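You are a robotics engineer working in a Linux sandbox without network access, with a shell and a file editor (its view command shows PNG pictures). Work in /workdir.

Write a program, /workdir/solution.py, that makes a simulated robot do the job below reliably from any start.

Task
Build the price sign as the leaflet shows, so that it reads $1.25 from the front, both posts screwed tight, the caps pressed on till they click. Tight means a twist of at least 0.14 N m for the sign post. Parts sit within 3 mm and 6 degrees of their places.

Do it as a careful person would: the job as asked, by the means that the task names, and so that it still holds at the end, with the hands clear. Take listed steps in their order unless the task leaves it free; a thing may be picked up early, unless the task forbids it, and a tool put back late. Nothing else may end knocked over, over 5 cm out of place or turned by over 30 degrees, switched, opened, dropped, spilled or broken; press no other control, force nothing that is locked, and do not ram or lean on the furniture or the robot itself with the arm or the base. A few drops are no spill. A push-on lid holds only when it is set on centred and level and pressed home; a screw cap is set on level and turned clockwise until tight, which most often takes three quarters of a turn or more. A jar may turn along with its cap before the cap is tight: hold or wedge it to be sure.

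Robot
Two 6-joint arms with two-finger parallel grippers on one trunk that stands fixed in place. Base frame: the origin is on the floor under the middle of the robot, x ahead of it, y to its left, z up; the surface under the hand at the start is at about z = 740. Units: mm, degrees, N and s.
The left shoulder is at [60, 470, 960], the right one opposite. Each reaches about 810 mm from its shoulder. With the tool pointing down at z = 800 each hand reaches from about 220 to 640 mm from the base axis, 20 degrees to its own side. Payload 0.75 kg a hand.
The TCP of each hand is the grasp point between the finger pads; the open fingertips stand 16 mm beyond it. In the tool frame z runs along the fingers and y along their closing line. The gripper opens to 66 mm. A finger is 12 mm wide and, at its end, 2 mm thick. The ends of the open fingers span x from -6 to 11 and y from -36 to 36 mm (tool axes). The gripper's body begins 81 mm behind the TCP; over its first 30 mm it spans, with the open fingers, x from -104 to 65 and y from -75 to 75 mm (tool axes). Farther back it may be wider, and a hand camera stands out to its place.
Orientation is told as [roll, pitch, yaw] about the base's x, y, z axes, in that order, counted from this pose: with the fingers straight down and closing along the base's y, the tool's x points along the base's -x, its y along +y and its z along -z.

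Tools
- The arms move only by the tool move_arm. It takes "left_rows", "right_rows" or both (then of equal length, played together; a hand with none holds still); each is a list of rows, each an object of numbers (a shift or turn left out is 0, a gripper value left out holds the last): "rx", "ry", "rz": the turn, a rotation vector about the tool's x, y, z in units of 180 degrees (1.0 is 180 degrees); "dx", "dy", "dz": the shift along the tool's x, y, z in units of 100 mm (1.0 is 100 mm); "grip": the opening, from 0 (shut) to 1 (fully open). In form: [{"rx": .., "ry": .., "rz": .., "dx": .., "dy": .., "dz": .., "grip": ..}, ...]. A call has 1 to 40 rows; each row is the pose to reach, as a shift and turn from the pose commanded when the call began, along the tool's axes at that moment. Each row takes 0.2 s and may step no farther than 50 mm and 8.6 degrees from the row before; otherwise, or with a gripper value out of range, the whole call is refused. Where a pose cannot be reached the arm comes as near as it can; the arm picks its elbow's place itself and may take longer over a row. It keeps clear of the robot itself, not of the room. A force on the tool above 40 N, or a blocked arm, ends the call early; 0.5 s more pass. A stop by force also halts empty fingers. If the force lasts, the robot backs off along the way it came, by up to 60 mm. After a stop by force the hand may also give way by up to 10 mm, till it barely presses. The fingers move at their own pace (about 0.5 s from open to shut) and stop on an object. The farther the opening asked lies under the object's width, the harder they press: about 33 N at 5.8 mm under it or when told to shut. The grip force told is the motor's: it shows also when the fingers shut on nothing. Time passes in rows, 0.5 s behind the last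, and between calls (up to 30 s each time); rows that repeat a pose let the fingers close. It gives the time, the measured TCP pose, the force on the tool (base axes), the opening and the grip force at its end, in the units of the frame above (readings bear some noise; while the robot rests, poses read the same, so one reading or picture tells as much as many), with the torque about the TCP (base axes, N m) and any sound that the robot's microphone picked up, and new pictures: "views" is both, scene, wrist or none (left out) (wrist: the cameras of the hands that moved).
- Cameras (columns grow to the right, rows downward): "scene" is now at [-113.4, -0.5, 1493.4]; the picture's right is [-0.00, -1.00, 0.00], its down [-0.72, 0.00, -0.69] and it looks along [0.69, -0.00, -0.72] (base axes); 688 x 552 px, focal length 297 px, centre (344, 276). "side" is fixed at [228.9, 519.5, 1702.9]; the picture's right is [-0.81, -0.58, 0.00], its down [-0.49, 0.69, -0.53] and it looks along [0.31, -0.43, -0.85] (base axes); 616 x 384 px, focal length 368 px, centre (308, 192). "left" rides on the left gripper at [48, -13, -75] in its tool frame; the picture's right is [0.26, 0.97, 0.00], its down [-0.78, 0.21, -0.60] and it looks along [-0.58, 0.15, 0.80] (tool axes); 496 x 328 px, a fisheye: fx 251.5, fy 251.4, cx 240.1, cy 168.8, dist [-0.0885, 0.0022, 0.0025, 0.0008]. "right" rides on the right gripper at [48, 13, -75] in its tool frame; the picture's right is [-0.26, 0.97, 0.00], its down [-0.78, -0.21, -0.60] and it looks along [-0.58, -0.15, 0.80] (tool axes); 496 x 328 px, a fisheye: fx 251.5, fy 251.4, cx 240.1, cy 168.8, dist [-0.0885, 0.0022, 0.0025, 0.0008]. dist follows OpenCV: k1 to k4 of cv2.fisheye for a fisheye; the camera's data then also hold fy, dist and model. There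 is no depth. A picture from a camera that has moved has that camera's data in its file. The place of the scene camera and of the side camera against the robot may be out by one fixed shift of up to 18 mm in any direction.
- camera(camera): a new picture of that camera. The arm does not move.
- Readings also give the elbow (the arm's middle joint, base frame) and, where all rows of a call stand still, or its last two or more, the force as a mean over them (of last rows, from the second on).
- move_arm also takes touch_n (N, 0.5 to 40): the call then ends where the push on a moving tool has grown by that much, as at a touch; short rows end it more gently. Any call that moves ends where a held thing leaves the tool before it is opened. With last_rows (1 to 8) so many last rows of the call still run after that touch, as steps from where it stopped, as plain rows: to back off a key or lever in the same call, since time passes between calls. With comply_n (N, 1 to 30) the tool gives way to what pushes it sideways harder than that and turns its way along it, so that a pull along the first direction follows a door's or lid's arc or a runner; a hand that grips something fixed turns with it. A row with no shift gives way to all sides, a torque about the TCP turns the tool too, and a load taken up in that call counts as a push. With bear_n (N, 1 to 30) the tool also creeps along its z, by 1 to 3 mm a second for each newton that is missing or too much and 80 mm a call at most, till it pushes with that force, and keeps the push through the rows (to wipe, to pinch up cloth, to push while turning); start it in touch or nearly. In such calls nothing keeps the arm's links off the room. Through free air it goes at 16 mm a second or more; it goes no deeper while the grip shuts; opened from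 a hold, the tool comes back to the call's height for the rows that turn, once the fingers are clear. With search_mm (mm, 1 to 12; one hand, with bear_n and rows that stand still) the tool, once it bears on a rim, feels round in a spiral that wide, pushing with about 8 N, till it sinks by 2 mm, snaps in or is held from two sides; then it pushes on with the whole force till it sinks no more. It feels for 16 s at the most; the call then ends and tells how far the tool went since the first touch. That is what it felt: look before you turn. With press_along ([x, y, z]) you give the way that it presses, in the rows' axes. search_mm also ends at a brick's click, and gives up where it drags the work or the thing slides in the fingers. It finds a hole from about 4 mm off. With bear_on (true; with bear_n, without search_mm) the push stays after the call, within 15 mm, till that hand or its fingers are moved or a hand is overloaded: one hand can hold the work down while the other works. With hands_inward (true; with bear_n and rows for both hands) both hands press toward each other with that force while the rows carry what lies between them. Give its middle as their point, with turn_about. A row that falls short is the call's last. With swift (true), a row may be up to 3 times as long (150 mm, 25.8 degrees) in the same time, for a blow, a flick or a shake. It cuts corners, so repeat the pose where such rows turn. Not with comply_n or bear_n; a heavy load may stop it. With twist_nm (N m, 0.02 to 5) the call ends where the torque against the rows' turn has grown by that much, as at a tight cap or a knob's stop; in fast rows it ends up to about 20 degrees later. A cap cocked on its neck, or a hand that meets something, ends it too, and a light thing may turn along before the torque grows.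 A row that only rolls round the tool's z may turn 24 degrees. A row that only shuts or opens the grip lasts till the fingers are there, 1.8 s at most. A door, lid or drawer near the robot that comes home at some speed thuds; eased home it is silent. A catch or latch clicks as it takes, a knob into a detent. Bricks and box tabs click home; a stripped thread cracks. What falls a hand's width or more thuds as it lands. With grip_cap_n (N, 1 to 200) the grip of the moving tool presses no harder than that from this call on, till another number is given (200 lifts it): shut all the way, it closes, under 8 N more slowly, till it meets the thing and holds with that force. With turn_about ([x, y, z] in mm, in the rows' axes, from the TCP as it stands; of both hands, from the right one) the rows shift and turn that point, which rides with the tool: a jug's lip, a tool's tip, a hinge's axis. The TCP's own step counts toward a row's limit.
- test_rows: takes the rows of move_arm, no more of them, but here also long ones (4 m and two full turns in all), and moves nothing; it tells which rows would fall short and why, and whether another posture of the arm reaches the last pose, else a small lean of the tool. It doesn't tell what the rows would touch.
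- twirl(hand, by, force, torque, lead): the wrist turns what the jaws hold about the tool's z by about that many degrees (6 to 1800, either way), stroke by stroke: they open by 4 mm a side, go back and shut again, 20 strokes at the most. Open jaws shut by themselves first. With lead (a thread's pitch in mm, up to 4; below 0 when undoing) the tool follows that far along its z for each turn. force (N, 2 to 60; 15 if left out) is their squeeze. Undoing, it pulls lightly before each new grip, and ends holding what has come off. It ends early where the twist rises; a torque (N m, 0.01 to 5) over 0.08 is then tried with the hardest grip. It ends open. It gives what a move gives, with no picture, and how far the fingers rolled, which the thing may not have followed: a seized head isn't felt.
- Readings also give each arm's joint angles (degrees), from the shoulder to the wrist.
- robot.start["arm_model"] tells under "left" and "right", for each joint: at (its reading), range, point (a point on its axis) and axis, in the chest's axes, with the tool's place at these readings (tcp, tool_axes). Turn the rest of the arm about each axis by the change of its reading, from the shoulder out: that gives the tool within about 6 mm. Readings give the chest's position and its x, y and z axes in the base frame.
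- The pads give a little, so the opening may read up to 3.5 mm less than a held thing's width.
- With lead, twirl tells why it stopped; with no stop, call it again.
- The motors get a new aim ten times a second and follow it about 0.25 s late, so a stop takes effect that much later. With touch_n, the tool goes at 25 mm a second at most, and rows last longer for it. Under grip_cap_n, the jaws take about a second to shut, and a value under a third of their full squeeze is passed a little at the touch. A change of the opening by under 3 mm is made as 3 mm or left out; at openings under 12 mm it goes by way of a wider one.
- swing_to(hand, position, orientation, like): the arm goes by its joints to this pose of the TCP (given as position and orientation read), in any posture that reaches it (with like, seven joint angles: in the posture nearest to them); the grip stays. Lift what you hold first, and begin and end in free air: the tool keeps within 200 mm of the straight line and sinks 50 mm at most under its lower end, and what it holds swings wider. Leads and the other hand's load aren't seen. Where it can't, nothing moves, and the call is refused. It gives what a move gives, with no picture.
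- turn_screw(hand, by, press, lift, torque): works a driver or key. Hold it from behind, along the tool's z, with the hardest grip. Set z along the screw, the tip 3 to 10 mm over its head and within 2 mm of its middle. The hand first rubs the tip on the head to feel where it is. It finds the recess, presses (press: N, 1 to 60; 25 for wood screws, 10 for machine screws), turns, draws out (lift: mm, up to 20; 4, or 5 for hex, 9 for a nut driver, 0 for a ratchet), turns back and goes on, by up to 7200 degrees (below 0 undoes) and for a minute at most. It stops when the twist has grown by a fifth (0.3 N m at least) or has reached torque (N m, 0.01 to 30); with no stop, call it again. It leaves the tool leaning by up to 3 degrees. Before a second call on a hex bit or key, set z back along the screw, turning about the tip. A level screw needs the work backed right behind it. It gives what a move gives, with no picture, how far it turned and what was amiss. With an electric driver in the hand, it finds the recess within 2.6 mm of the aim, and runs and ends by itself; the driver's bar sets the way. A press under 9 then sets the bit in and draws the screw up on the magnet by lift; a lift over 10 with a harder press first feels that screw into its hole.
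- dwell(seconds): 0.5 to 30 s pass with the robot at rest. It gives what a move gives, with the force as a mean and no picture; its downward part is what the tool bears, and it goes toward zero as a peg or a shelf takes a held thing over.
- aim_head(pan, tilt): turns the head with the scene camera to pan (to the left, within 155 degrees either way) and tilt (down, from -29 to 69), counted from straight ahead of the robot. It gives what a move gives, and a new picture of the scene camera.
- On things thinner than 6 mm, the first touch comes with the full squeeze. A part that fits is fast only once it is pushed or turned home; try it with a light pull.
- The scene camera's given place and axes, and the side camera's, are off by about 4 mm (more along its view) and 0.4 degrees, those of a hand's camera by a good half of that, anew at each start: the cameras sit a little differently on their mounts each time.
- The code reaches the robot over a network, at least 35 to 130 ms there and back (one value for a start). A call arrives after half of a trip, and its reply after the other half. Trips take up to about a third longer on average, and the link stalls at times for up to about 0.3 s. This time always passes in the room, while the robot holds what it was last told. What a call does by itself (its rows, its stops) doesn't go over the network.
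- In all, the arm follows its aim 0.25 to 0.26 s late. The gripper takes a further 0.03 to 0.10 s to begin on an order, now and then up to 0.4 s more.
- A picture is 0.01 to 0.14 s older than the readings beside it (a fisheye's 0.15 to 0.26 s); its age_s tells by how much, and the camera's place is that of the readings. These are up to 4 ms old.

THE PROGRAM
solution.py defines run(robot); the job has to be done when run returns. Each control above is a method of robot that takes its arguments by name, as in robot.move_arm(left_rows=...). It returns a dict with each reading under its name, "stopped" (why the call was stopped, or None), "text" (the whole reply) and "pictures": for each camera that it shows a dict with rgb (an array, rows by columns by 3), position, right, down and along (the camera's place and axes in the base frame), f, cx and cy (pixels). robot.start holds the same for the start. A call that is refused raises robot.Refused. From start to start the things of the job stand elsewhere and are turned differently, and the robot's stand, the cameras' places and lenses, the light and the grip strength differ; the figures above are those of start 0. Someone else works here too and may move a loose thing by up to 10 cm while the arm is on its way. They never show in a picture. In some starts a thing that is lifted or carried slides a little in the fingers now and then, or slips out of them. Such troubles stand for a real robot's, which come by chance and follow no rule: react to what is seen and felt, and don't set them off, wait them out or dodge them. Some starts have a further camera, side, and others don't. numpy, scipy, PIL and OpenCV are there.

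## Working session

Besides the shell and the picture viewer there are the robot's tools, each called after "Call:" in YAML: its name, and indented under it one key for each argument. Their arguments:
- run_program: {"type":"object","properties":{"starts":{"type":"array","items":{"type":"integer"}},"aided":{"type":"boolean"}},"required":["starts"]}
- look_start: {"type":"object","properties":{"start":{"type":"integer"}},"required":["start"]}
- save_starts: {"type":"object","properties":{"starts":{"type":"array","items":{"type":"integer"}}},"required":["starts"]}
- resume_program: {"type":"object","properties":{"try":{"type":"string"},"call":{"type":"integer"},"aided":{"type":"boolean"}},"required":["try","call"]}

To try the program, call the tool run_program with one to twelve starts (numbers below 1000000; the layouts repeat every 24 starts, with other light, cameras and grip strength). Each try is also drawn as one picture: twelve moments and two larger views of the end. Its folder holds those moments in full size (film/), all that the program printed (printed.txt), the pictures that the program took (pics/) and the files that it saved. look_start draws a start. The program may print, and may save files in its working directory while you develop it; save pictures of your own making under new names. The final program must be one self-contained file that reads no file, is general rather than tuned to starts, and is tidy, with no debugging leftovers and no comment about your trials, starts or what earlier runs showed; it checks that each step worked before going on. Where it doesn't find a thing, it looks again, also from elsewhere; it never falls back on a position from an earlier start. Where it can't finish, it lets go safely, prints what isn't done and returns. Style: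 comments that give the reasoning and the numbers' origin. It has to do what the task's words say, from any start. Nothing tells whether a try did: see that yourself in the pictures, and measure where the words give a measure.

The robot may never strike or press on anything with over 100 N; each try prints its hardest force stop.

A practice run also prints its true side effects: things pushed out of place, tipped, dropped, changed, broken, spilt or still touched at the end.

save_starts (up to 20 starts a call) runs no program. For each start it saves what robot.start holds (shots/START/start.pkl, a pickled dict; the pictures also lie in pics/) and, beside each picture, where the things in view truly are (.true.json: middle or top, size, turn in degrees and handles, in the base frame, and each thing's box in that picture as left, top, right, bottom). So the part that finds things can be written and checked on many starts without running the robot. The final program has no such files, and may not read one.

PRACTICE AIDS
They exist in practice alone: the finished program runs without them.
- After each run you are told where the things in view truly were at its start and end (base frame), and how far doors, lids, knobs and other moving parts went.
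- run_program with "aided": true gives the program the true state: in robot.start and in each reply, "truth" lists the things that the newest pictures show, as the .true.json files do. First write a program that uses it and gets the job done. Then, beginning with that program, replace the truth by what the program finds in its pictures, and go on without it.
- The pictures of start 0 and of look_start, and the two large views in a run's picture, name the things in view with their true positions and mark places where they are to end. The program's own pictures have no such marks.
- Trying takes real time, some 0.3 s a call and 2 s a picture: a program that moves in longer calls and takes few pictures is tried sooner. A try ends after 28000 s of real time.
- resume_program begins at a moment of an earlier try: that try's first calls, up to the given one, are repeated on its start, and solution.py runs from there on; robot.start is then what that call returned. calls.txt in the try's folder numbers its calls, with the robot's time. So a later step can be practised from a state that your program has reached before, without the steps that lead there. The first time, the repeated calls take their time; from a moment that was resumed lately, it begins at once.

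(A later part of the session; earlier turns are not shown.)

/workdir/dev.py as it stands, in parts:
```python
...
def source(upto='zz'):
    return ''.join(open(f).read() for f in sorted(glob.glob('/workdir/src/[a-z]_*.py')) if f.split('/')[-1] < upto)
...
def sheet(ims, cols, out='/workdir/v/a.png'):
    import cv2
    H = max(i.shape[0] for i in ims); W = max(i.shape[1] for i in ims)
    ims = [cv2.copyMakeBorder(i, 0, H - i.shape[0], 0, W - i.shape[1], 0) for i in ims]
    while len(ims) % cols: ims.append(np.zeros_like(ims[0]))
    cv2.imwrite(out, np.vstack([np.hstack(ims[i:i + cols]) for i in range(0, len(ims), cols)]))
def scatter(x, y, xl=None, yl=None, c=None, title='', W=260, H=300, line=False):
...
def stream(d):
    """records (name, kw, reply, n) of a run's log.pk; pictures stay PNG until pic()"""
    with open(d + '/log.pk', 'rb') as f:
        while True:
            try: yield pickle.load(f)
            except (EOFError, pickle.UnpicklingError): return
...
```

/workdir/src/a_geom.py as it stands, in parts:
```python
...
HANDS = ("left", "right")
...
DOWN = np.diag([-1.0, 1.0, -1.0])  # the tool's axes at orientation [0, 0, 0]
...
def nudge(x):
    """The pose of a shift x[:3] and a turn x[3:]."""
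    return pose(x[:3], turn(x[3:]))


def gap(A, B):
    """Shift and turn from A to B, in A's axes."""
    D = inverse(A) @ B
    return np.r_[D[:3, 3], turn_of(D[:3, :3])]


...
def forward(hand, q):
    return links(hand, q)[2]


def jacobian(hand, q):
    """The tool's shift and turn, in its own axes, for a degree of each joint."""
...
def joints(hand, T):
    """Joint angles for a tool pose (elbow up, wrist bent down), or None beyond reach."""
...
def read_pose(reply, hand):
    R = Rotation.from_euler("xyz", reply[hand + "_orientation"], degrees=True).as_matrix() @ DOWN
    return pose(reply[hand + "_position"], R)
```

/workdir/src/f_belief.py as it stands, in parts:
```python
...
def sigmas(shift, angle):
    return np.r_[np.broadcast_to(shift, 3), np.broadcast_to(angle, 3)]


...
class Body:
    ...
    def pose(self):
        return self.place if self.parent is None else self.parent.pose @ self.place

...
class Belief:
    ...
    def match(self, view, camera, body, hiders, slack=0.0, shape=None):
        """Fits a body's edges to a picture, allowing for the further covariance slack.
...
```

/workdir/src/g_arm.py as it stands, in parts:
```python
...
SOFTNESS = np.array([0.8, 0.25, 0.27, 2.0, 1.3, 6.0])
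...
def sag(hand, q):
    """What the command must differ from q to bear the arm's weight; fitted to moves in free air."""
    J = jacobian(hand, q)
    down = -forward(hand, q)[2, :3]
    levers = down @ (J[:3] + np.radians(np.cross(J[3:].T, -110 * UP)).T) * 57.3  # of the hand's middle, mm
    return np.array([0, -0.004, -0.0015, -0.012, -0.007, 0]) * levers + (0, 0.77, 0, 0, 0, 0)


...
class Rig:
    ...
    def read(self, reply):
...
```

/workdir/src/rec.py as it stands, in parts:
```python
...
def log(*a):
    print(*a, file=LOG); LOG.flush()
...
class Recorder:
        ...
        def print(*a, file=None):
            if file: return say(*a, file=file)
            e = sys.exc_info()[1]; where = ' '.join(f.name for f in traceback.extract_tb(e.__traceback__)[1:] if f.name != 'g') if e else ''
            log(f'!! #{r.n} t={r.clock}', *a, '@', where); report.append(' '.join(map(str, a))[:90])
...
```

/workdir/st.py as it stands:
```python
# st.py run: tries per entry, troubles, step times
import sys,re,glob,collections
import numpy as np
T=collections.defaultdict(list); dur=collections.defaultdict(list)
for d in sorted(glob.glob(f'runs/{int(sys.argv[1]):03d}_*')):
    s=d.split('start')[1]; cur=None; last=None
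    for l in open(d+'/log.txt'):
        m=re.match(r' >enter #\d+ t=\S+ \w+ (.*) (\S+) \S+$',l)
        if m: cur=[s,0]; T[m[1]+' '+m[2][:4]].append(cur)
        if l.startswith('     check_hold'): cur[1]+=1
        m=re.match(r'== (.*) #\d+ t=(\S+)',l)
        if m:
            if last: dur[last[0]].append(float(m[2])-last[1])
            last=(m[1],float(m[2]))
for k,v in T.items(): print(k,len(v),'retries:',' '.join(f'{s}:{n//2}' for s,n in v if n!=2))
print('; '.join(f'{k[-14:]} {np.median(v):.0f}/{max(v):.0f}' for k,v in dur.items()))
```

```bash
cd /workdir && cat dev.py | head -80; ls t*.py | tr '\n' ' '; cat t52.py 2>/dev/null | head -40
```

```text
import pickle, zlib, glob, sys, json, time
import numpy as np
np.set_printoptions(precision=2, suppress=True, linewidth=200)
def source(upto='zz'):
    return ''.join(open(f).read() for f in sorted(glob.glob('/workdir/src/[a-z]_*.py')) if f.split('/')[-1] < upto)
def loadlog(d):
    return pickle.loads(zlib.decompress(open(d + '/log.pkz', 'rb').read()))
def draw(view, outlines, scale=2, gamma=0.7, crop=None):
    import cv2
    im = (255 * (view.rgb[..., ::-1] / 255) ** gamma).astype(np.uint8)
    im[~view.usable] = (im[~view.usable] * 0.6 + np.array([40, 0, 40])).astype(np.uint8)
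    im = cv2.resize(im, None, fx=scale, fy=scale, interpolation=cv2.INTER_CUBIC)
    for o in outlines:
        ok = (o.weights * (np.abs(o.offsets) < 1.0)).max(1) > 0.15 if hasattr(o, 'weights') and len(o.pixels) else np.ones(len(o.pixels), bool)
        for p, g in zip(o.pixels, ok):
            cv2.circle(im, tuple(np.round(((p + .5) * scale - .5) * 16).astype(int)), 12, (0, 255, 0) if g else (255, 0, 255), -1, cv2.LINE_AA, 4)
    if crop is not None:
        x, y, w, h = crop; im = im[int(y * scale):int((y + h) * scale), int(x * scale):int((x + w) * scale)]
    return im
def sheet(ims, cols, out='/workdir/v/a.png'):
    import cv2
    H = max(i.shape[0] for i in ims); W = max(i.shape[1] for i in ims)
    ims = [cv2.copyMakeBorder(i, 0, H - i.shape[0], 0, W - i.shape[1], 0) for i in ims]
    while len(ims) % cols: ims.append(np.zeros_like(ims[0]))
    cv2.imwrite(out, np.vstack([np.hstack(ims[i:i + cols]) for i in range(0, len(ims), cols)]))
def scatter(x, y, xl=None, yl=None, c=None, title='', W=260, H=300, line=False):
    import cv2
    x, y = np.asarray(x, float), np.asarray(y, float); xl = xl or (x.min(), x.max() + 1e-9); yl = yl or (y.min(), y.max() + 1e-9)
    im = np.full((H, W, 3), 255, np.uint8); P = lambda a, b: (int((a - xl[0]) / (xl[1] - xl[0]) * (W - 1)), int((yl[1] - b) / (yl[1] - yl[0]) * (H - 1)))
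    def ticks(l): st = 10 ** np.floor(np.log10((l[1] - l[0]) / 2)); st *= 1 if (l[1] - l[0]) / st < 9 else 2 if (l[1] - l[0]) / st < 15 else 5; return np.arange(np.ceil(l[0] / st), l[1] / st) * st
    for t in ticks(xl): cv2.line(im, P(t, yl[0]), P(t, yl[1]), (225,) * 3 if abs(t) > 1e-9 else (150,) * 3); cv2.putText(im, '%g' % t, (P(t, 0)[0] + 1, H - 3), 0, .33, (0, 0, 0))
    for t in ticks(yl): cv2.line(im, P(xl[0], t), P(xl[1], t), (225,) * 3 if abs(t) > 1e-9 else (150,) * 3); cv2.putText(im, '%g' % t, (2, P(0, t)[1] - 1), 0, .33, (0, 0, 0))
    c = np.zeros(len(x)) if c is None else np.asarray(c, float); c = cv2.applyColorMap((255 * (c - c.min()) / (np.ptp(c) + 1e-9)).astype(np.uint8)[None], cv2.COLORMAP_JET)[0]
    for a, b, k in zip(x, y, c): cv2.circle(im, P(a, b), 2, tuple(int(v) for v in k), -1)
    if line: cv2.polylines(im, [np.array([P(a, b) for a, b in zip(x, y)])], False, (0, 0, 0))
    cv2.putText(im, title, (30, 12), 0, .4, (0, 0, 0)); cv2.rectangle(im, (0, 0), (W - 1, H - 1), (0, 0, 0)); return im
def stream(d):
    """records (name, kw, reply, n) of a run's log.pk; pictures stay PNG until pic()"""
    with open(d + '/log.pk', 'rb') as f:
        while True:
            try: yield pickle.load(f)
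            except (EOFError, pickle.UnpicklingError): return
def pic(p):
    import cv2
    return dict(p, rgb=cv2.imdecode(p['rgb'], 1))
t1.py t10.py t11.py t12.py t13.py t14.py t15.py t16.py t17.py t18.py t19.py t2.py t20.py t21.py t22.py t23.py t24.py t25.py t26.py t27.py t28.py t29.py t3.py t30.py t31.py t32.py t33.py t34.py t35.py t36.py t37.py t38.py t39.py t4.py t40.py t41.py t42.py t43.py t44.py t45.py t46.py t47.py t48.py t49.py t5.py t50.py t51.py t52.py t53.py t54.py t55.py t56.py t6.py t7.py t8.py t9.py tile.py tj.py from rp import *
import re
old=SHAPES['base']
def top_only():
    s=Shape().block((-131.7,131.7),(-47.2,47.2),(0,BASE_TOP-0.4))
    C=np.array([(131.7,47.2),(-131.7,47.2),(-131.7,-47.2),(131.7,-47.2)]); C=np.c_[C,np.full(4,BASE_TOP-.4)]
    for a,b in zip(C,np.roll(C,-1,0)):
        out=0.01*unit(np.cross(b-a,UP)); s.line(a,b,out+UP,out-UP,BLUE)
    s.slot(0, FOOT_SLOT_Y, BASE_TOP, 42.5, 6.3, BLUE)
    for x in (-STUD_X, STUD_X): s.drum(x, STUD_Y, 3.6, BASE_TOP, STUD_TOP - 1, CHROME)
    return s
new=top_only(); res=[]
for d in sorted(glob.glob('runs/016_*')):
    L=[(int(m[1]),float(m[2])) for m in re.finditer(r'look #(\d+) [lr]:.*base (\S+)/\d\d',open(d+'/log.txt').read())]
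    ns=set([n for n,s in L if s<.55][::3][:8]+[n for n,s in L][::18])
    for n,job,view,cam in looks(d,lambda n:n in ns):
        b=job.all('base')[0]
        if b.lost: continue
        h=job.hiders(cam,b); m=[job.belief.match(view,cam,b,h,shape=s) for s in (old,new)]
        if all(m): res.append((int(d[-2:]),n,m[0].share,m[1].share,len(m[1].outline.pixels),*(m[1].moved-m[0].moved)[[0,1,5]]))
res=np.array(res); np.save('/tmp/r52.npy',res)
for c in (2,3): print(np.percentile(res[:,c],[2,5,10,25,50,75]).round(2))
print(res[np.argsort(res[:,3])[:16]]); print(len(res),np.median(np.abs(res[:,5:]),0),np.median(res[:,5:],0))
```

```bash
cd /workdir && cat > mv.py <<'E'
# mv.py RUN -> /tmp/mv_RUN.pkl : list of moves per start: dict(n,hand,cq0,cqs,q0,q1,F,T,opts,t)
from dev import *; exec(source('h'))
def moves(d):
    cmd={}; last={}; out=[]
    for name,kw,r,n in stream(d):
        if name=='note': continue
        q={h:joints(h,read_pose(r,h)) for h in HANDS} if 'left_position' in r else last
        if name=='swing_to':
            cmd[kw['hand']]=pose(kw['position'],Rotation.from_euler('xyz',kw['orientation'],degrees=True).as_matrix()@DOWN.T)
        if name=='move_arm':
            for h in HANDS:
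                rows=kw.get(h+'_rows')
                if rows and h in cmd:
                    Ts=[cmd[h]@nudge(np.array([w[k] for k in("dx","dy","dz","rx","ry","rz")])*sigmas(100.,180.)) for w in rows]
                    out.append(dict(n=n,hand=h,T0=cmd[h],Ts=Ts,cq0=joints(h,cmd[h]),cqs=[joints(h,T) for T in Ts],q0=last[h],q1=q[h],F=np.array(r[h+'_contact_force']),T=np.array(r[h+'_torque']),stopped=r['stopped'],t=r['clock'],opts={k:v for k,v in kw.items() if not k.endswith('rows')},text=r['text'] if len(out)%200==0 else ''))
                    cmd[h]=Ts[-1]
        elif name!='swing_to' and last:
            out.append(dict(n=n,name=name,qa=dict(last),qb=dict(q),t=r.get('clock')))
        last=q
    return out
if __name__=='__main__':
    D={int(d.split('start')[1]):moves(d) for d in sorted(glob.glob(f'runs/{int(sys.argv[1]):03d}_*'))}
    pickle.dump(D,open(f'/tmp/mv_{sys.argv[1]}.pkl','wb'))
E
time python mv.py 18 && python - <<'E'
from dev import *; exec(source('h'))
D=pickle.load(open('/tmp/mv_18.pkl','rb'))
for m in D[58]:
    if 742<=m['n']<=790:
        if 'hand' in m: print(m['n'],len(m['Ts']),'dq',m['q1']-m['q0'],'dc',m['cqs'][-1]-m['cq0'],'lead',m['cqs'][-1]-m['q1']-sag('right',m['q1']))
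        elif np.abs(m['qb']['right']-m['qa']['right']).max()>.02: print(m['n'],m['name'],m['qb']['right']-m['qa']['right'])
        if m['n']==747: print(m['q0'])
print([m for m in D[58] if m.get('text')][1]['text'])
E
```

```text
742 2 dq [ 0.07  0.45 -0.63 -0.09  0.3  -0.15] dc [ 0.08  0.28 -0.32 -0.05 -0.1  -0.46] lead [ 0.57  0.82  0.17 -1.01 -0.22  0.52]
743 10 dq [  0.65   2.77   7.86   2.93 -10.53  -3.92] dc [  0.58   3.04   8.29   3.17 -10.36  -4.01] lead [ 0.5   1.08  0.59 -0.76 -0.06  0.43]
744 dwell [ 0.01  0.1  -0.03 -0.04  0.02  0.04]
747 5 dq [ 0.09 -0.03  0.11 -0.11 -0.82 -0.39] dc [ 0.09 -1.23 -0.18 -0.16 -0.81 -0.43] lead [ 0.49 -0.21  0.32 -0.75 -0.06  0.36]
[ 57.47  43.04  62.07  19.56  38.26 -22.71]
748 2 dq [ 0.07 -0.02  0.02 -0.22 -0.06  0.23] dc [ 0.06 -0.03  0.11 -0.11 -0.12  0.35] lead [ 0.48 -0.21  0.42 -0.64 -0.12  0.47]
749 2 dq [-0.02  0.   -0.05  0.1   0.08 -0.16] dc [ 0.04 -0.02  0.02 -0.22 -0.1   0.23] lead [ 0.55 -0.24  0.48 -0.96 -0.3   0.86]
750 2 dq [ 0.08  0.01 -0.04 -0.15 -0.    0.11] dc [ 0.04  0.   -0.05  0.1  -0.01 -0.16] lead [ 0.51 -0.24  0.47 -0.72 -0.31  0.59]
751 2 dq [ 0.01 -0.04  0.08  0.04 -0.11 -0.27] dc [-0.22  0.01 -0.04 -0.15  0.03  0.11] lead [ 0.27 -0.2   0.36 -0.91 -0.17  0.97]
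752 dwell [ 0.   -0.01 -0.02 -0.01  0.03  0.02]
755 2 dq [-0.19  0.01 -0.03  0.32  0.02 -0.48] dc [-0.19 -0.06  0.06  0.03  0.29 -0.25] lead [ 0.27 -0.25  0.47 -1.19  0.07  1.18]
756 2 dq [-0.    0.01  0.08  0.01 -0.11  0.12] dc [ 0.25  0.01 -0.03  0.33  0.19  0.06] lead [ 0.53 -0.25  0.35 -0.88  0.37  1.13]
757 2 dq [ 0.01 -0.05  0.01 -0.1   0.36 -0.1 ] dc [ 0.08  0.01  0.08  0.01  0.06 -0.42] lead [ 0.6  -0.19  0.42 -0.77  0.07  0.81]
758 2 dq [ 0.12 -0.    0.02  0.01 -0.04  0.23] dc [ 0.09 -0.05  0.01 -0.1  -0.43  0.27] lead [ 0.56 -0.24  0.42 -0.88 -0.32  0.85]
759 3 dq [-0.15 -0.   -0.1   0.19 -0.59 -0.39] dc [-0.48 -0.    0.02  0.01 -0.17 -0.14] lead [ 0.23 -0.23  0.53 -1.06  0.1   1.09]
760 5 dq [-0.    0.32  0.18 -0.07 -0.08 -0.24] dc [ 0.05  1.5  -0.09  0.19 -0.01 -0.39] lead [ 0.29  0.95  0.26 -0.8   0.17  0.94]
761 5 dq [0.01 0.03 0.02 0.15 0.19 0.05] dc [ 0.26 -1.19  0.18 -0.07  0.32  0.44] lead [ 0.55 -0.27  0.42 -1.02  0.3   1.34]
762 2 dq [ 0.06 -0.06  0.08 -0.06  0.58  0.46] dc [0.05 0.03 0.02 0.15 0.09 0.02] lead [ 0.54 -0.18  0.36 -0.81 -0.19  0.9 ]
763 2 dq [ 0.01  0.07 -0.18  0.02 -0.86 -0.15] dc [-0.25 -0.06  0.08 -0.06 -0.59 -0.2 ] lead [ 0.27 -0.31  0.61 -0.89  0.08  0.85]
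764 2 dq [-0.2  -0.1   0.17  0.25  0.64 -0.16] dc [-0.18  0.07 -0.18  0.02  0.59  0.18] lead [ 0.3  -0.14  0.26 -1.11  0.03  1.19]
765 2 dq [ 0.12  0.06 -0.14 -0.28 -0.2   0.15] dc [ 0.28 -0.1   0.17  0.25 -0.42 -0.48] lead [ 0.46 -0.3   0.58 -0.59 -0.18  0.55]
766 5 dq [ 0.03  0.24  0.09  0.01  0.08 -0.02] dc [-0.18  1.61 -0.14 -0.28  0.28  0.15] lead [ 0.26  1.06  0.35 -0.88  0.01  0.72]
767 6 dq [-0.36  0.04 -0.11  0.05  0.21 -0.14] dc [-0.51 -1.3   0.09  0.01  0.08 -0.02] lead [ 0.11 -0.27  0.55 -0.91 -0.12  0.84]
768 5 dq [-0.05  0.03  0.01  0.35 -0.12 -0.73] dc [ 0.18  1.54 -0.11  0.05  0.22 -0.14] lead [ 0.34  1.24  0.43 -1.22  0.21  1.43]
772 9 dq [-0.05 -0.94  0.24 -0.08 -0.15  0.02] dc [-0.05 -2.85  0.01  0.35 -0.13 -0.73] lead [ 0.34 -0.68  0.2  -0.78  0.24  0.68]
773 6 dq [ 0.   -0.    0.03  0.19  0.04 -0.31] dc [-0.05  1.63  0.24 -0.08 -0.15  0.02] lead [ 0.28  0.96  0.41 -1.06  0.05  1.01]
774 dwell [ 0.    0.02  0.02  0.02 -0.04 -0.02]
777 3 dq [ 0.2   0.78 -1.18 -0.26  1.88  1.43] dc [ 0.43  0.89 -1.83 -0.02  2.04  1.03] lead [ 0.52  1.06 -0.26 -0.85  0.23  0.64]
778 4 dq [ 0.09  0.07 -0.35  0.14 -0.61 -0.39] dc [ 0.12 -1.25  0.57  0.03 -1.15 -0.35] lead [ 0.55 -0.25  0.65 -0.96 -0.3   0.67]
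779 3 dq [-0.12 -0.04  0.14  0.14 -0.24 -0.62] dc [-0.44  0.06 -0.35  0.15  0.64 -0.08] lead [ 0.22 -0.15  0.16 -0.95  0.58  1.21]
780 2 dq [ 0.04 -0.02  0.02  0.08  0.42  0.31] dc [ 0.32 -0.04  0.14  0.14  0.02  0.12] lead [ 0.51 -0.17  0.28 -0.9   0.18  1.02]
781 2 dq [ 0.02 -0.03  0.02  0.04  0.01  0.06] dc [ 0.02 -0.02  0.02  0.08 -0.41  0.03] lead [ 0.51 -0.16  0.29 -0.85 -0.24  0.98]
782 2 dq [ 0.02 -0.05  0.06  0.27 -0.58 -0.42] dc [-0.22 -0.03  0.02  0.04 -0.17 -0.39] lead [ 0.27 -0.14  0.24 -1.09  0.17  1.01]
783 dwell [-0.01  0.   -0.04 -0.01  0.04  0.01]
786 2 dq [-0.04  0.02 -0.07 -0.03  0.64  0.53] dc [-0.23 -0.05  0.02  0.26  0.42  0.05] lead [ 0.09 -0.21  0.37 -0.78 -0.09  0.52]
787 2 dq [-0.19 -0.05  0.05 -0.15  0.01 -0.26] dc [-0.05  0.02 -0.07 -0.03 -0.26 -0.25] lead [ 0.23 -0.14  0.26 -0.66 -0.36  0.53]
788 2 dq [ 0.14  0.01 -0.06  0.02 -0.72  0.03] dc [ 0.42 -0.05  0.05 -0.15 -0.19  0.06] lead [ 0.51 -0.2   0.36 -0.83  0.18  0.56]
789 2 dq [ 0.03  0.01 -0.07  0.01  0.52 -0.07] dc [ 0.05  0.01 -0.06  0.02  0.47  0.03] lead [ 0.52 -0.19  0.37 -0.82  0.13  0.67]
790 dwell [ 0.02 -0.05  0.11  0.17 -0.12 -0.22]
clock: 854.1
left_position: [294.7, 210.9, 890.6]
left_orientation: [-4.3, -48.3, -68.9]
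left_contact_force: [0.6, -0.5, 0.9]
left_torque: [0.01, 0.0, -0.03]
left_grip_width: 65.8
left_grasp_force: 0.0
left_joint angles: [30.5, -2.7, 0.0, 145.6, 93.0, 31.4, -122.5]
left_elbow: [99.1, 446.8, 1262.0]
right_position: [584.6, -262.1, 822.0]
right_orientation: [2.2, -33.6, -3.0]
right_contact_force: [10.8, 4.8, -4.7]
right_torque: [-0.05, 0.11, -0.18]
right_grip_width: 30.8
right_grasp_force: 0.2
right_joint angles: [26.5, 35.6, 0.0, 91.5, -33.3, 25.7, 55.6]
right_elbow: [260.0, -370.1, 1169.1]
right joints allow a turn about the tool's z of: [120.0, -230.0]
chest position: [-0.0, -0.2, 960.0]
chest axes: [[1.0, 0.0, 0.0], [0.0, 1.0, 0.0], [0.0, 0.0, 1.0]]
head pan, tilt: [0.1, 48.1]
real	0m9.979s
user	0m8.372s
sys	0m1.597s
```

```bash
cd /workdir && cat > t60.py <<'E'
from dev import *; exec(source('h'))
D=pickle.load(open('/tmp/mv_18.pkl','rb'))
ims=[]
for hand in HANDS:
    X=[];Y=[];C=[]
    for s,ms in D.items():
        ms=[m for m in ms if m.get('hand')==hand and m['q0'] is not None and m['q1'] is not None and m['cqs'][-1] is not None]
        lead=np.array([m['cqs'][-1]-m['q1']-sag(hand,m['q1']) for m in ms])
        small=np.array([len(m['Ts'])<=3 and np.abs(m['cqs'][-1]-m['cq0']).max()<1.2 and np.abs(m['cqs'][-1]-m['cq0']).max()>1e-4 if m['cq0'] is not None else False for m in ms])
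        for i in np.flatnonzero(small):
            near=[j for j in range(max(0,i-12),min(len(ms),i+13)) if j!=i and np.abs(ms[j]['q1']-ms[i]['q1']).max()<4]
            if len(near)<10: continue
            mid=np.median(lead[near],0); m=ms[i]
            X.append(lead[i]-mid+m['q1']-m['q0']); Y.append(m['q1']-m['q0']); C.append(s)
    X,Y=np.array(X),np.array(Y); print(hand,len(X))
    for j in range(6): ims.append(scatter(X[:,j],Y[:,j],(-1.2,1.2),(-1.2,1.2),C,f'{hand} q{j}',W=300,H=300))
sheet(ims,6)
E
python t60.py
```

```text
left 1800
right 5460
```

View /workdir/v/a.png

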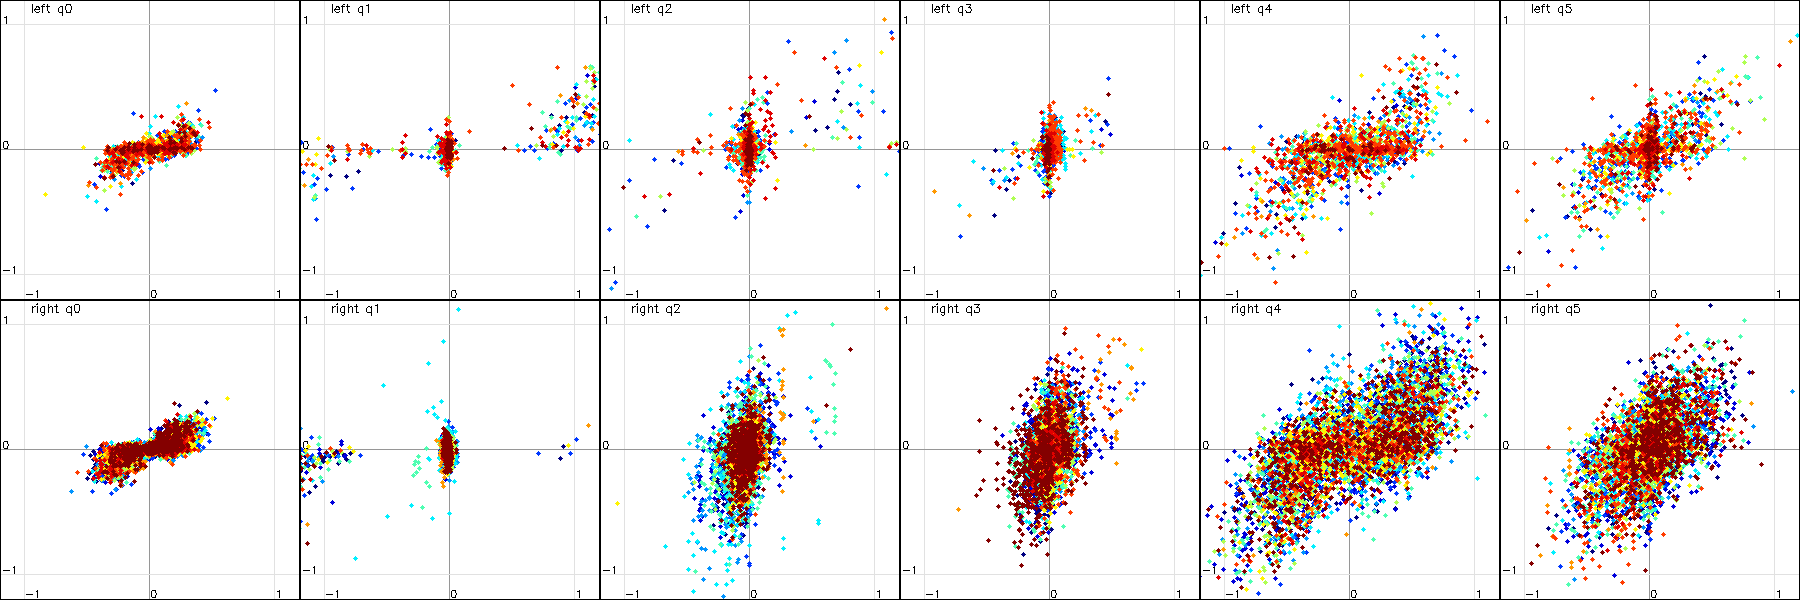

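```bash
cd /workdir && cat > t61.py <<'E'
from dev import *; exec(source('h'))
D=pickle.load(open('/tmp/mv_18.pkl','rb'))
def tau(m):
    R=forward(m['hand'],m['q1'])[:3,:3]; J=jacobian(m['hand'],m['q1'])
    return -((m['F']@R)@J[:3]*0.0573+(m['T']@R)@J[3:])
if __name__=='__main__':
  ims=[]
  for hand in HANDS:
    X=[];Y=[];C=[]
    for s,ms in D.items():
        ms=[m for m in ms if m.get('hand')==hand and m['q0'] is not None and m['q1'] is not None and m['cqs'][-1] is not None]
        for a,b in zip(ms,ms[1:]):
            if np.abs(a['q1']-b['q1']).max()<1.5 and not a['stopped'] and not b['stopped'] and np.abs(b['cqs'][-1]-a['cqs'][-1]).max()>1e-3 and np.abs(b['T0']-a['Ts'][-1]).max()<1e-6:
                X.append((b['cqs'][-1]-b['q1'])-(a['cqs'][-1]-a['q1'])); Y.append(tau(b)-tau(a)); C.append(s)
    X,Y=np.array(X),np.array(Y); print(hand,len(X))
    for j in range(6):
        k=np.polyfit(X[:,j],Y[:,j],1); print(j,1/k[0],np.std(X[:,j]-Y[:,j]/k[0]),np.corrcoef(X[:,j],Y[:,j])[0,1])
        ims.append(scatter(X[:,j],Y[:,j]*SOFTNESS[j],(-1.7,1.7),(-1.7,1.7),C,f'{hand} q{j}',W=300,H=300))
  sheet(ims,6)
E
python t61.py
```

```text
left 2627
0 0.923863706756875 0.397828461943154 0.6490708584059613
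1 0.669903812941447 0.9670451989511243 0.5407416632232976
2 0.2447671938853722 0.474694676280719 0.5552324723933709
3 3.111112837744042 0.6323503722009332 0.27980149233424423
4 1.0180915805604505 1.4423803686928645 0.20155652662959977
5 13.53930813539458 0.6639477993932199 0.4244322999434108
right 8093
0 1.3359639167734492 0.89417229240669 0.1978792976642178
1 0.8162619757576542 1.0978797460054617 0.5662900837816087
2 0.6934834290048915 1.5989824297971504 0.1968260568390277
3 -404.6222442311309 52.60318175571391 -0.005350808099237453
4 1.330370097652468 2.185302049406582 0.17858756336114046
5 18.79133156754588 1.183279040818923 0.260044632190143
```

View /workdir/v/a.png

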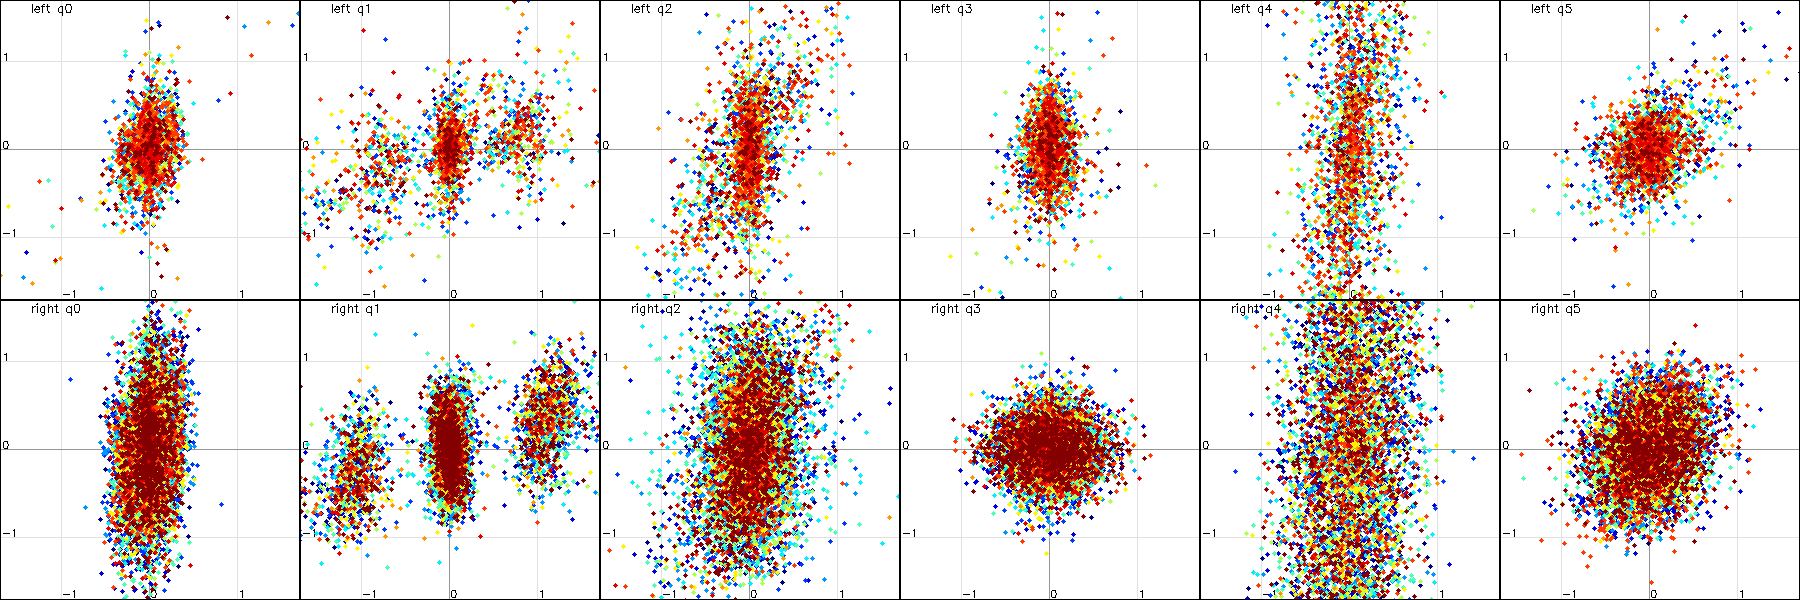

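```bash
cd /workdir && cat > t62.py <<'E'
from dev import *; exec(source('h'))
for s in (58,59,49):
    rec=[(n,name,r) for name,kw,r,n in stream(f'runs/018_start{s}') if name!='note' and 'right_position' in r]
    for h in HANDS:
        E=[];G=[]
        for n,name,r in rec:
            q=joints(h,read_pose(r,h)); told=np.delete(r[h+'_joint angles'],2)
            if q is None or np.abs(q-told).max()>3: continue
            E.append(q-told); G.append(gap(forward(h,told),read_pose(r,h)))
        E,G=np.array(E),np.array(G); print(s,h,'ik-told',E.mean(0),E.std(0),'cart',G.mean(0),G.std(0))
    if s==58:
        for n,name,r in rec:
            if 757<=n<=771: print(n,name,r['right_joint angles'],r['right_position'],r['right_orientation'],joints('right',read_pose(r,'right')))
E
python t62.py
```

```text
58 left ik-told [ 0.01 -0.03  0.01 -0.01 -0.01  0.05] [0.04 0.04 0.06 0.07 0.07 0.08] cart [-0.15 -0.1  -0.15  0.01 -0.06 -0.03] [0.23 0.26 0.25 0.04 0.05 0.05]
58 right ik-told [-0.01 -0.03  0.05  0.04 -0.03  0.  ] [0.04 0.04 0.07 0.09 0.08 0.09] cart [-0.05 -0.01 -0.11 -0.   -0.05  0.04] [0.34 0.3  0.28 0.05 0.05 0.05]
757 move_arm [57.5, 42.9, 0.0, 62.2, 19.5, 37.6, -23.7] [380.1, 108.7, 908.3] [5.2, -40.0, 67.8] [ 57.53  42.91  62.25  19.45  37.64 -23.64]
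758 move_arm [57.6, 42.9, 0.0, 62.2, 19.4, 37.7, -23.4] [378.9, 109.4, 908.3] [5.4, -40.0, 67.6] [ 57.65  42.9   62.27  19.46  37.61 -23.4 ]
759 move_arm [57.5, 42.9, 0.0, 62.2, 19.6, 37.0, -23.8] [381.6, 110.2, 910.3] [5.1, -40.7, 67.7] [ 57.5   42.9   62.17  19.65  37.02 -23.79]
760 move_arm [57.5, 43.3, 0.0, 62.2, 19.4, 37.0, -23.9] [381.4, 109.4, 905.5] [4.9, -40.3, 68.0] [ 57.5   43.22  62.35  19.58  36.94 -24.03]
761 move_arm [57.5, 43.3, 0.0, 62.3, 19.7, 37.2, -24.0] [380.6, 109.2, 904.7] [5.2, -40.1, 67.8] [ 57.51  43.25  62.37  19.73  37.12 -23.99]
762 move_arm [57.5, 43.3, 0.0, 62.3, 19.6, 37.8, -23.5] [378.6, 108.2, 903.7] [5.7, -39.5, 67.4] [ 57.57  43.19  62.45  19.67  37.71 -23.53]
763 move_arm [57.6, 43.2, 0.0, 62.3, 19.7, 36.9, -23.7] [380.7, 110.4, 905.8] [5.3, -40.4, 67.5] [ 57.59  43.26  62.27  19.69  36.85 -23.68]
764 move_arm [57.4, 43.2, 0.0, 62.4, 19.9, 37.6, -23.8] [380.6, 107.9, 904.6] [5.7, -39.8, 67.3] [ 57.38  43.16  62.45  19.94  37.49 -23.83]
765 move_arm [57.5, 43.2, 0.0, 62.3, 19.6, 37.3, -23.7] [380.6, 109.0, 905.1] [5.4, -40.0, 67.5] [ 57.5   43.22  62.31  19.66  37.28 -23.68]
766 move_arm [57.5, 43.5, 0.0, 62.3, 19.6, 37.4, -23.7] [379.8, 108.5, 901.5] [5.5, -39.6, 67.5] [ 57.53  43.47  62.4   19.67  37.37 -23.7 ]
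767 move_arm [57.2, 43.5, 0.0, 62.2, 19.8, 37.6, -24.0] [383.1, 106.5, 901.5] [5.5, -39.5, 67.3] [ 57.16  43.5   62.29  19.72  37.58 -23.83]
768 move_arm [57.1, 43.5, 0.0, 62.3, 20.0, 37.5, -24.5] [383.3, 106.8, 901.6] [5.3, -39.7, 67.8] [ 57.11  43.53  62.29  20.07  37.46 -24.56]
769 dwell [57.1, 43.6, 0.0, 62.2, 20.0, 37.5, -24.5] [383.3, 106.8, 901.6] [5.3, -39.7, 67.8] [ 57.11  43.53  62.29  20.07  37.46 -24.56]
59 left ik-told [-0.05 -0.03 -0.   -0.04  0.05  0.07] [0.04 0.03 0.04 0.06 0.07 0.05] cart [-0.08  0.08 -0.19  0.   -0.04 -0.06] [0.15 0.15 0.19 0.04 0.03 0.04]
59 right ik-told [ 0.   -0.03  0.06  0.02 -0.06  0.03] [0.04 0.05 0.08 0.1  0.08 0.11] cart [-0.09  0.02 -0.09 -0.   -0.05  0.05] [0.38 0.34 0.26 0.05 0.06 0.05]
49 left ik-told [ 0.02  0.02  0.02  0.17 -0.01 -0.13] [0.05 0.05 0.04 0.19 0.06 0.21] cart [-0.14 -0.01  0.04 -0.02 -0.07 -0.02] [0.17 0.16 0.19 0.04 0.04 0.04]
49 right ik-told [ 0.   -0.03  0.06 -0.03 -0.05  0.07] [0.03 0.05 0.08 0.12 0.08 0.12] cart [-0.05 -0.06 -0.09  0.01 -0.05  0.05] [0.35 0.34 0.28 0.05 0.05 0.05]
```

```bash
cd /workdir && sed -n 1,97p src/e_parts.py
```

```text
# ---------------------------------------------------------------------------
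# The kit, measured from close pictures. A part's origin is the middle of its underside;
# x runs to the right of someone who reads the sign, y to its back, z up.
# ---------------------------------------------------------------------------

BASE_TOP = 15.0
STUD_X, STUD_Y, STUD_TOP = 112.0, 7.5, 30.0
FOOT_SLOT_Y = -32.5
POST_FOOT, POST_SHOULDER, POST_TOP = 40.0, 114.0, 146.0
RAIL_HEIGHT = {"tile rail": 20.0, "grooved rail": 22.0}
TILE_HEIGHT, TILE_THICK = 72.0, 6.0
SLOT_X = (-74.0, -33.0, 0.0, 33.0, 74.0)
PRICE = "$1.25"
ROUND = ("post", "cap")
# What stands in the two holders: the tiles in their rack, of which one slot is narrow, and the cards in their stand.
CONTENTS = {"rack": [("point tile" if x == 78 else "tile", (x, 0, 4)) for x in (-78, -26, 26, 78)]
            + [("tile", (x, 65, 36)) for x in (-52, 0, 52)],
            "stand": [("header card", (0, 22, 4.5)), ("foot card", (0, -22, 4.5))]}


def base_shape():
    """Only the edges of its top: the glossy sides mirror the table and merge with their shadow."""
    corners = np.array([(1, 1, 1), (-1, 1, 1), (-1, -1, 1), (1, -1, 1)]) * (131.7, 47.2, BASE_TOP - 0.4)  # less the rounding
    shape = Shape().solid(np.vstack([corners, corners * (1, 1, 0)]))
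    for a, b in zip(corners, np.roll(corners, -1, 0)):
        out = 0.01 * unit(np.cross(b - a, UP))
        shape.line(a, b, out + UP, out - UP, BLUE)
    shape.slot(0, FOOT_SLOT_Y, BASE_TOP, 42.5, 6.3, BLUE)
    for x in (-STUD_X, STUD_X):
        shape.drum(x, STUD_Y, 3.6, BASE_TOP, STUD_TOP - 1, CHROME)
    return shape


def rail_shape(height, bore, slots):
    shape = Shape().box((-98, -10.95, 0), (98, 10.95, height - 0.3), DARK)
    for side in (-1, 1):
        shape.drum(side * STUD_X, 0, 12, 0, height, DARK).rim(side * STUD_X, 0, height, bore, 1, DARK, True)
        shape.block((side * 90, side * 108), (-8, 8), (0, height + 0.3))
    for x, long, wide in slots:
        shape.slot(x, 0, height, long, wide, DARK)
    return shape


def tile_shape(wide):
    return Shape().box((-wide / 2, -TILE_THICK / 2, 0), (wide / 2, TILE_THICK / 2, TILE_HEIGHT), YELLOW)


def cap_shape():
    dome = [(2.6 + 7.3 * np.cos(a), 14.7 + 7.3 * np.sin(a)) for a in np.radians(np.arange(0, 90, 1.5))]
    shape = Shape()
    shape.lathe(0, 0, [(9.9, z) for z in range(1, 15)] + dome, RED)
    shape.rim(0, 0, 0, 9.85, -1, RED, step=1.0)
    return shape.pillar(0, 0, 9.9, 0, 14.7).pillar(0, 0, 7, 14.7, 20.4).pillar(0, 0, 2.6, 20.4, 22)


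def card_shape(top, tabs, tab_wide, tab_high, stuff):
    """top is the outline from the lower right corner round to the lower left one."""
    outline = list(top)
    shape = Shape().solid([(x, y, z) for x, z in top for y in (-2, 2)])
    for x in tabs:
        left, right = x - tab_wide / 2, x + tab_wide / 2
        outline += [(left, tab_high), (left, 0), (right, 0), (right, tab_high)]
        shape.block((left, right), (-2, 2), (0, tab_high))
    return shape.plate(outline, 4, stuff)


def mirrored(half):
    return list(half) + [(-x, z) for x, z in half[::-1] if x]


SHAPES = {
    "base": base_shape(),
    "post": Shape().drum(0, 0, 13, 0, POST_FOOT, CHROME).drum(0, 0, 6.5, POST_FOOT, POST_SHOULDER, CHROME)
    .drum(0, 0, 3.95, POST_SHOULDER, POST_TOP, CHROME),
    "tile rail": rail_shape(RAIL_HEIGHT["tile rail"], 7.2, [(x, 37 if x else 21, 8.2) for x in SLOT_X]),
    "grooved rail": rail_shape(RAIL_HEIGHT["grooved rail"], 4.65, [(x, 31, 6.0) for x in (-49, 49)]),
    "tile": tile_shape(36),
    "point tile": tile_shape(20),
    "cap": cap_shape(),
    "header card": card_shape(mirrored([(95, 11)] + [(x, 81 - 14 * (x / 95) ** 2) for x in (95, 76, 57, 38, 19, 0)]),
                              (-50, 50), 31.5, 11, RED),
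    "foot card": card_shape(mirrored([(42.2, 11), (45, 13.8), (45, 42.2), (42.2, 45)]), (0,), 41, 11, WHITE),
    "rack": Shape().box((-110, -17.7, 0), (110, 17.7, 17.2), SLATE).box((-110, 47.3, 0), (110, 82.7, 49), SLATE),
    "stand": Shape().box((-85.4, -37, 0), (85.4, 37, 14.7), SLATE),
}


def filled(holder):
    shape = Shape().join(SHAPES[holder], (0, 0, 0))
    for kind, at in CONTENTS[holder]:
        shape.join(SHAPES[kind], at)
    return shape


FILLED = {holder: filled(holder) for holder in CONTENTS}
```

```bash
cd /workdir && cat > t63.py <<'E'
from dev import *; import re,collections
def tries(run):
  out=[]
  for d in sorted(glob.glob(f'runs/{run:03d}_*')):
    s=int(d.split('start')[1]); L=open(d+'/log.txt').read().split('\n'); step=''; ent=None; ev=[]
    for i,l in enumerate(L):
        m=re.match(r'== (.*) #',l)
        if m: step=m[1]
        m=re.match(r' >enter #(\d+) t=\S+ (\w+) (.*) (\S+) (\S+)$',l)
        if m: ent=dict(hand=m[2],kind=m[3],rim=float(m[4]),depth=float(m[5])); ev=[]; k=0
        m=re.match(r' >lower #\d+ t=\S+ (\S+)',l)
        if m: ev.append(('lower',float(m[1])))
        m=re.match(r'     (\w+) #(\d+) \[(.*?)\]',l)
        if m:
            ev.append((m[1],np.array(m[3].split(),float),int(m[2])))
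            j=[a for a,e in enumerate(ev) if e[0]=='lower' and abs(e[1]-(ent['rim']-ent['depth']/2))<.01]
            if m[1]=='check_hold' and j:
                j=j[-1]; nxt=next(x for x in L[i+1:] if not x.startswith(('    look','  #')))
                out.append(dict(s=s,step=step,k=k,**ent,before=ev[j-1][1],half=ev[j+1][1],last=ev[-2][1],seen=ev[-1][1],n=ev[j+1][2],ok=not nxt.startswith(' >lower') and not nxt.startswith('!!'),nxt=nxt[:30])); ev=[]; k+=1
  return out
if __name__=='__main__':
    T=tries(18); c=collections.defaultdict(list)
    for t in T: c[t['kind'],t['rim'],t['hand']].append(t['ok'])
    for k,v in c.items(): print(k,len(v),sum(v))
    ims=[]
    for kind in ('tile','point tile'):
        U=[t for t in T if t['kind']==kind]; ok=np.array([t['ok'] for t in U])
        for key in ('before','half','seen'):
            P=np.array([t[key] for t in U]); ims.append(scatter(P[:,0],P[:,1],(-5,5),(-3,4),ok,f'{kind} {key} x,y',W=400,H=330))
        P=np.array([t['half'] for t in U]); ims.append(scatter(P[:,1],P[:,2],(-3,3),(8,20),ok,'half y,z',W=400,H=330))
    sheet(ims,4)
E
python t63.py
```

```text
('post', 13.8, 'left') 26 24
('tile rail', 106.0, 'left') 17 12
('tile rail', 74.0, 'left') 18 12
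('tile', 14.0, 'right') 234 36
('point tile', 14.0, 'right') 110 11
('grooved rail', 32.0, 'left') 16 5
('cap', 10.0, 'left') 12 10
('header card', 11.0, 'left') 16 4
('foot card', 11.0, 'left') 2 2
```

View /workdir/v/a.png

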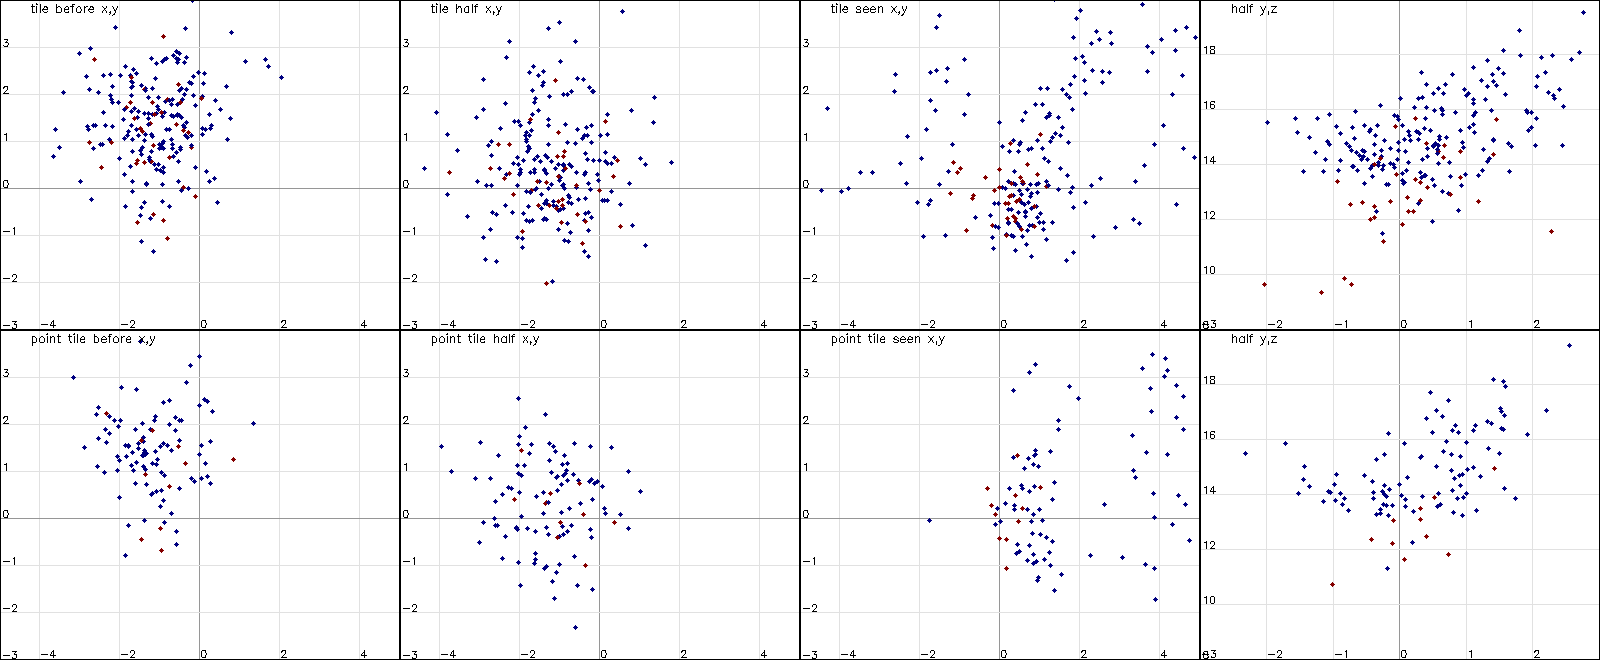

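```bash
cd /workdir && cat mk.py; cat ex8.py | head -50; python - <<'E'
import pickle
for s in range(8):
    print(s,pickle.load(open(f'/workdir/shots/{s}/start.pkl','rb'))['right_position'])
E
python st.py 16
```

```text
# mk.py 'dev_main args' [checkpoint.pkl]: development solution.py ;  mk.py final
import sys, base64, zlib
from dev import source
s = source()
if sys.argv[1] != 'final':
    s += open('/workdir/src/rec.py').read()
    if len(sys.argv) > 2:
        s += "RESUME = (%d, zlib.decompress(base64.b64decode(%r)))\n" % (int(sys.argv[2].split('/')[-1][:4]), base64.b64encode(zlib.compress(open(sys.argv[2], 'rb').read())))
    s += open(sys.argv[1]).read() if sys.argv[1].endswith('.py') else 'run = dev_main(%s)\n' % sys.argv[1]
open('/workdir/solution.py', 'w').write(s); compile(s, 'solution.py', 'exec'); print(len(s))
def run(robot):
    r = Recorder(robot); R = Rig(r); L, Q = R.left, R.right; out = []
    R.swing(L, joints('left', pose((420, 200, 1000), tool_axes(-30)))); R.swing(Q, joints('right', pose((400, -200, 1000), tool_axes(60, 40))))
    def go(tag, *offs):
        rows = {}
        for a in (L, Q):
            Ts = [shifted(a.command, np.array(o, float)) for o in offs]; rows[a.hand + '_rows'] = [row_of(a.command, T) for T in Ts]; a.command = Ts[-1]
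        R.call('move_arm', **rows); keep(tag)
    def keep(tag): out.append((tag, r.clock, [(a.q.copy(), joints(a.hand, a.command), read_pose(R.reply, a.hand), a.command, R.reply[a.hand + '_joint angles'], R.reply[a.hand + '_contact_force']) for a in (L, Q)]))
    keep('0')
    for i in range(10): go('same', (0, 0, 0))
    for i in range(4): R.call('dwell', seconds=0.7); keep('dwell')
    for i in range(5): go('same8', *[(0, 0, 0)] * 8)
    for i in range(10): go('fast', (0, 0, 25), (0, 0, 25), (0, 0, 0))
    for i in range(6): go('slow', (0, 0, 25), (0, 0, 25), *[(0, 0, z) for z in (12, 6, 4, 3, 2, 1.5, 1, .5, 0)])
    for i in range(20): go('down', (0, 0, -0.4))
    for i in range(20): go('side', (0, 0.5, 0))
    for i in range(8): go('tiny', (0, 0.02, 0))
    pickle.dump(out, open('out.pkl', 'wb'))
0 [362.7, -669.2, 1035.6]
1 [342.5, -698.2, 1050.1]
2 [335.8, -706.3, 1063.2]
3 [420.0, -762.4, 985.4]
4 [343.9, -695.3, 1032.9]
5 [352.5, -681.2, 973.0]
6 [378.1, -642.5, 996.6]
7 [347.6, -689.3, 988.4]
post 13.8 24 retries: 41:2 47:2
tile rail 106. 12 retries: 
tile rail 74.0 12 retries: 
tile 14.0 47 retries: 25:3 27:2 27:2 30:3 30:2 32:2 32:2 34:2 34:2 36:5 41:3 41:10 45:2 45:4 47:2
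point tile 14.0 11 retries: 45:6
grooved rail 32.0 11 retries: 34:10 34:10 41:2
cap 10.0 7 retries: 24:10 24:2 34:4 34:3 38:7
header card 11.0 3 retries: 24:2 38:0
ding the parts 57/75; e within reach 97/193; the right post 140/176;  the left post 110/124; the right post 81/183;  the left post 48/131; the tile rail 98/127; l within reach 35/43; the tile '$' 52/73; the tile '1' 44/92; the tile '.' 45/128; the tile '2' 43/118; the tile '5' 50/167; e grooved rail 64/275; the right cap 27/200; the left cap 80/81; he header card 64/64
```

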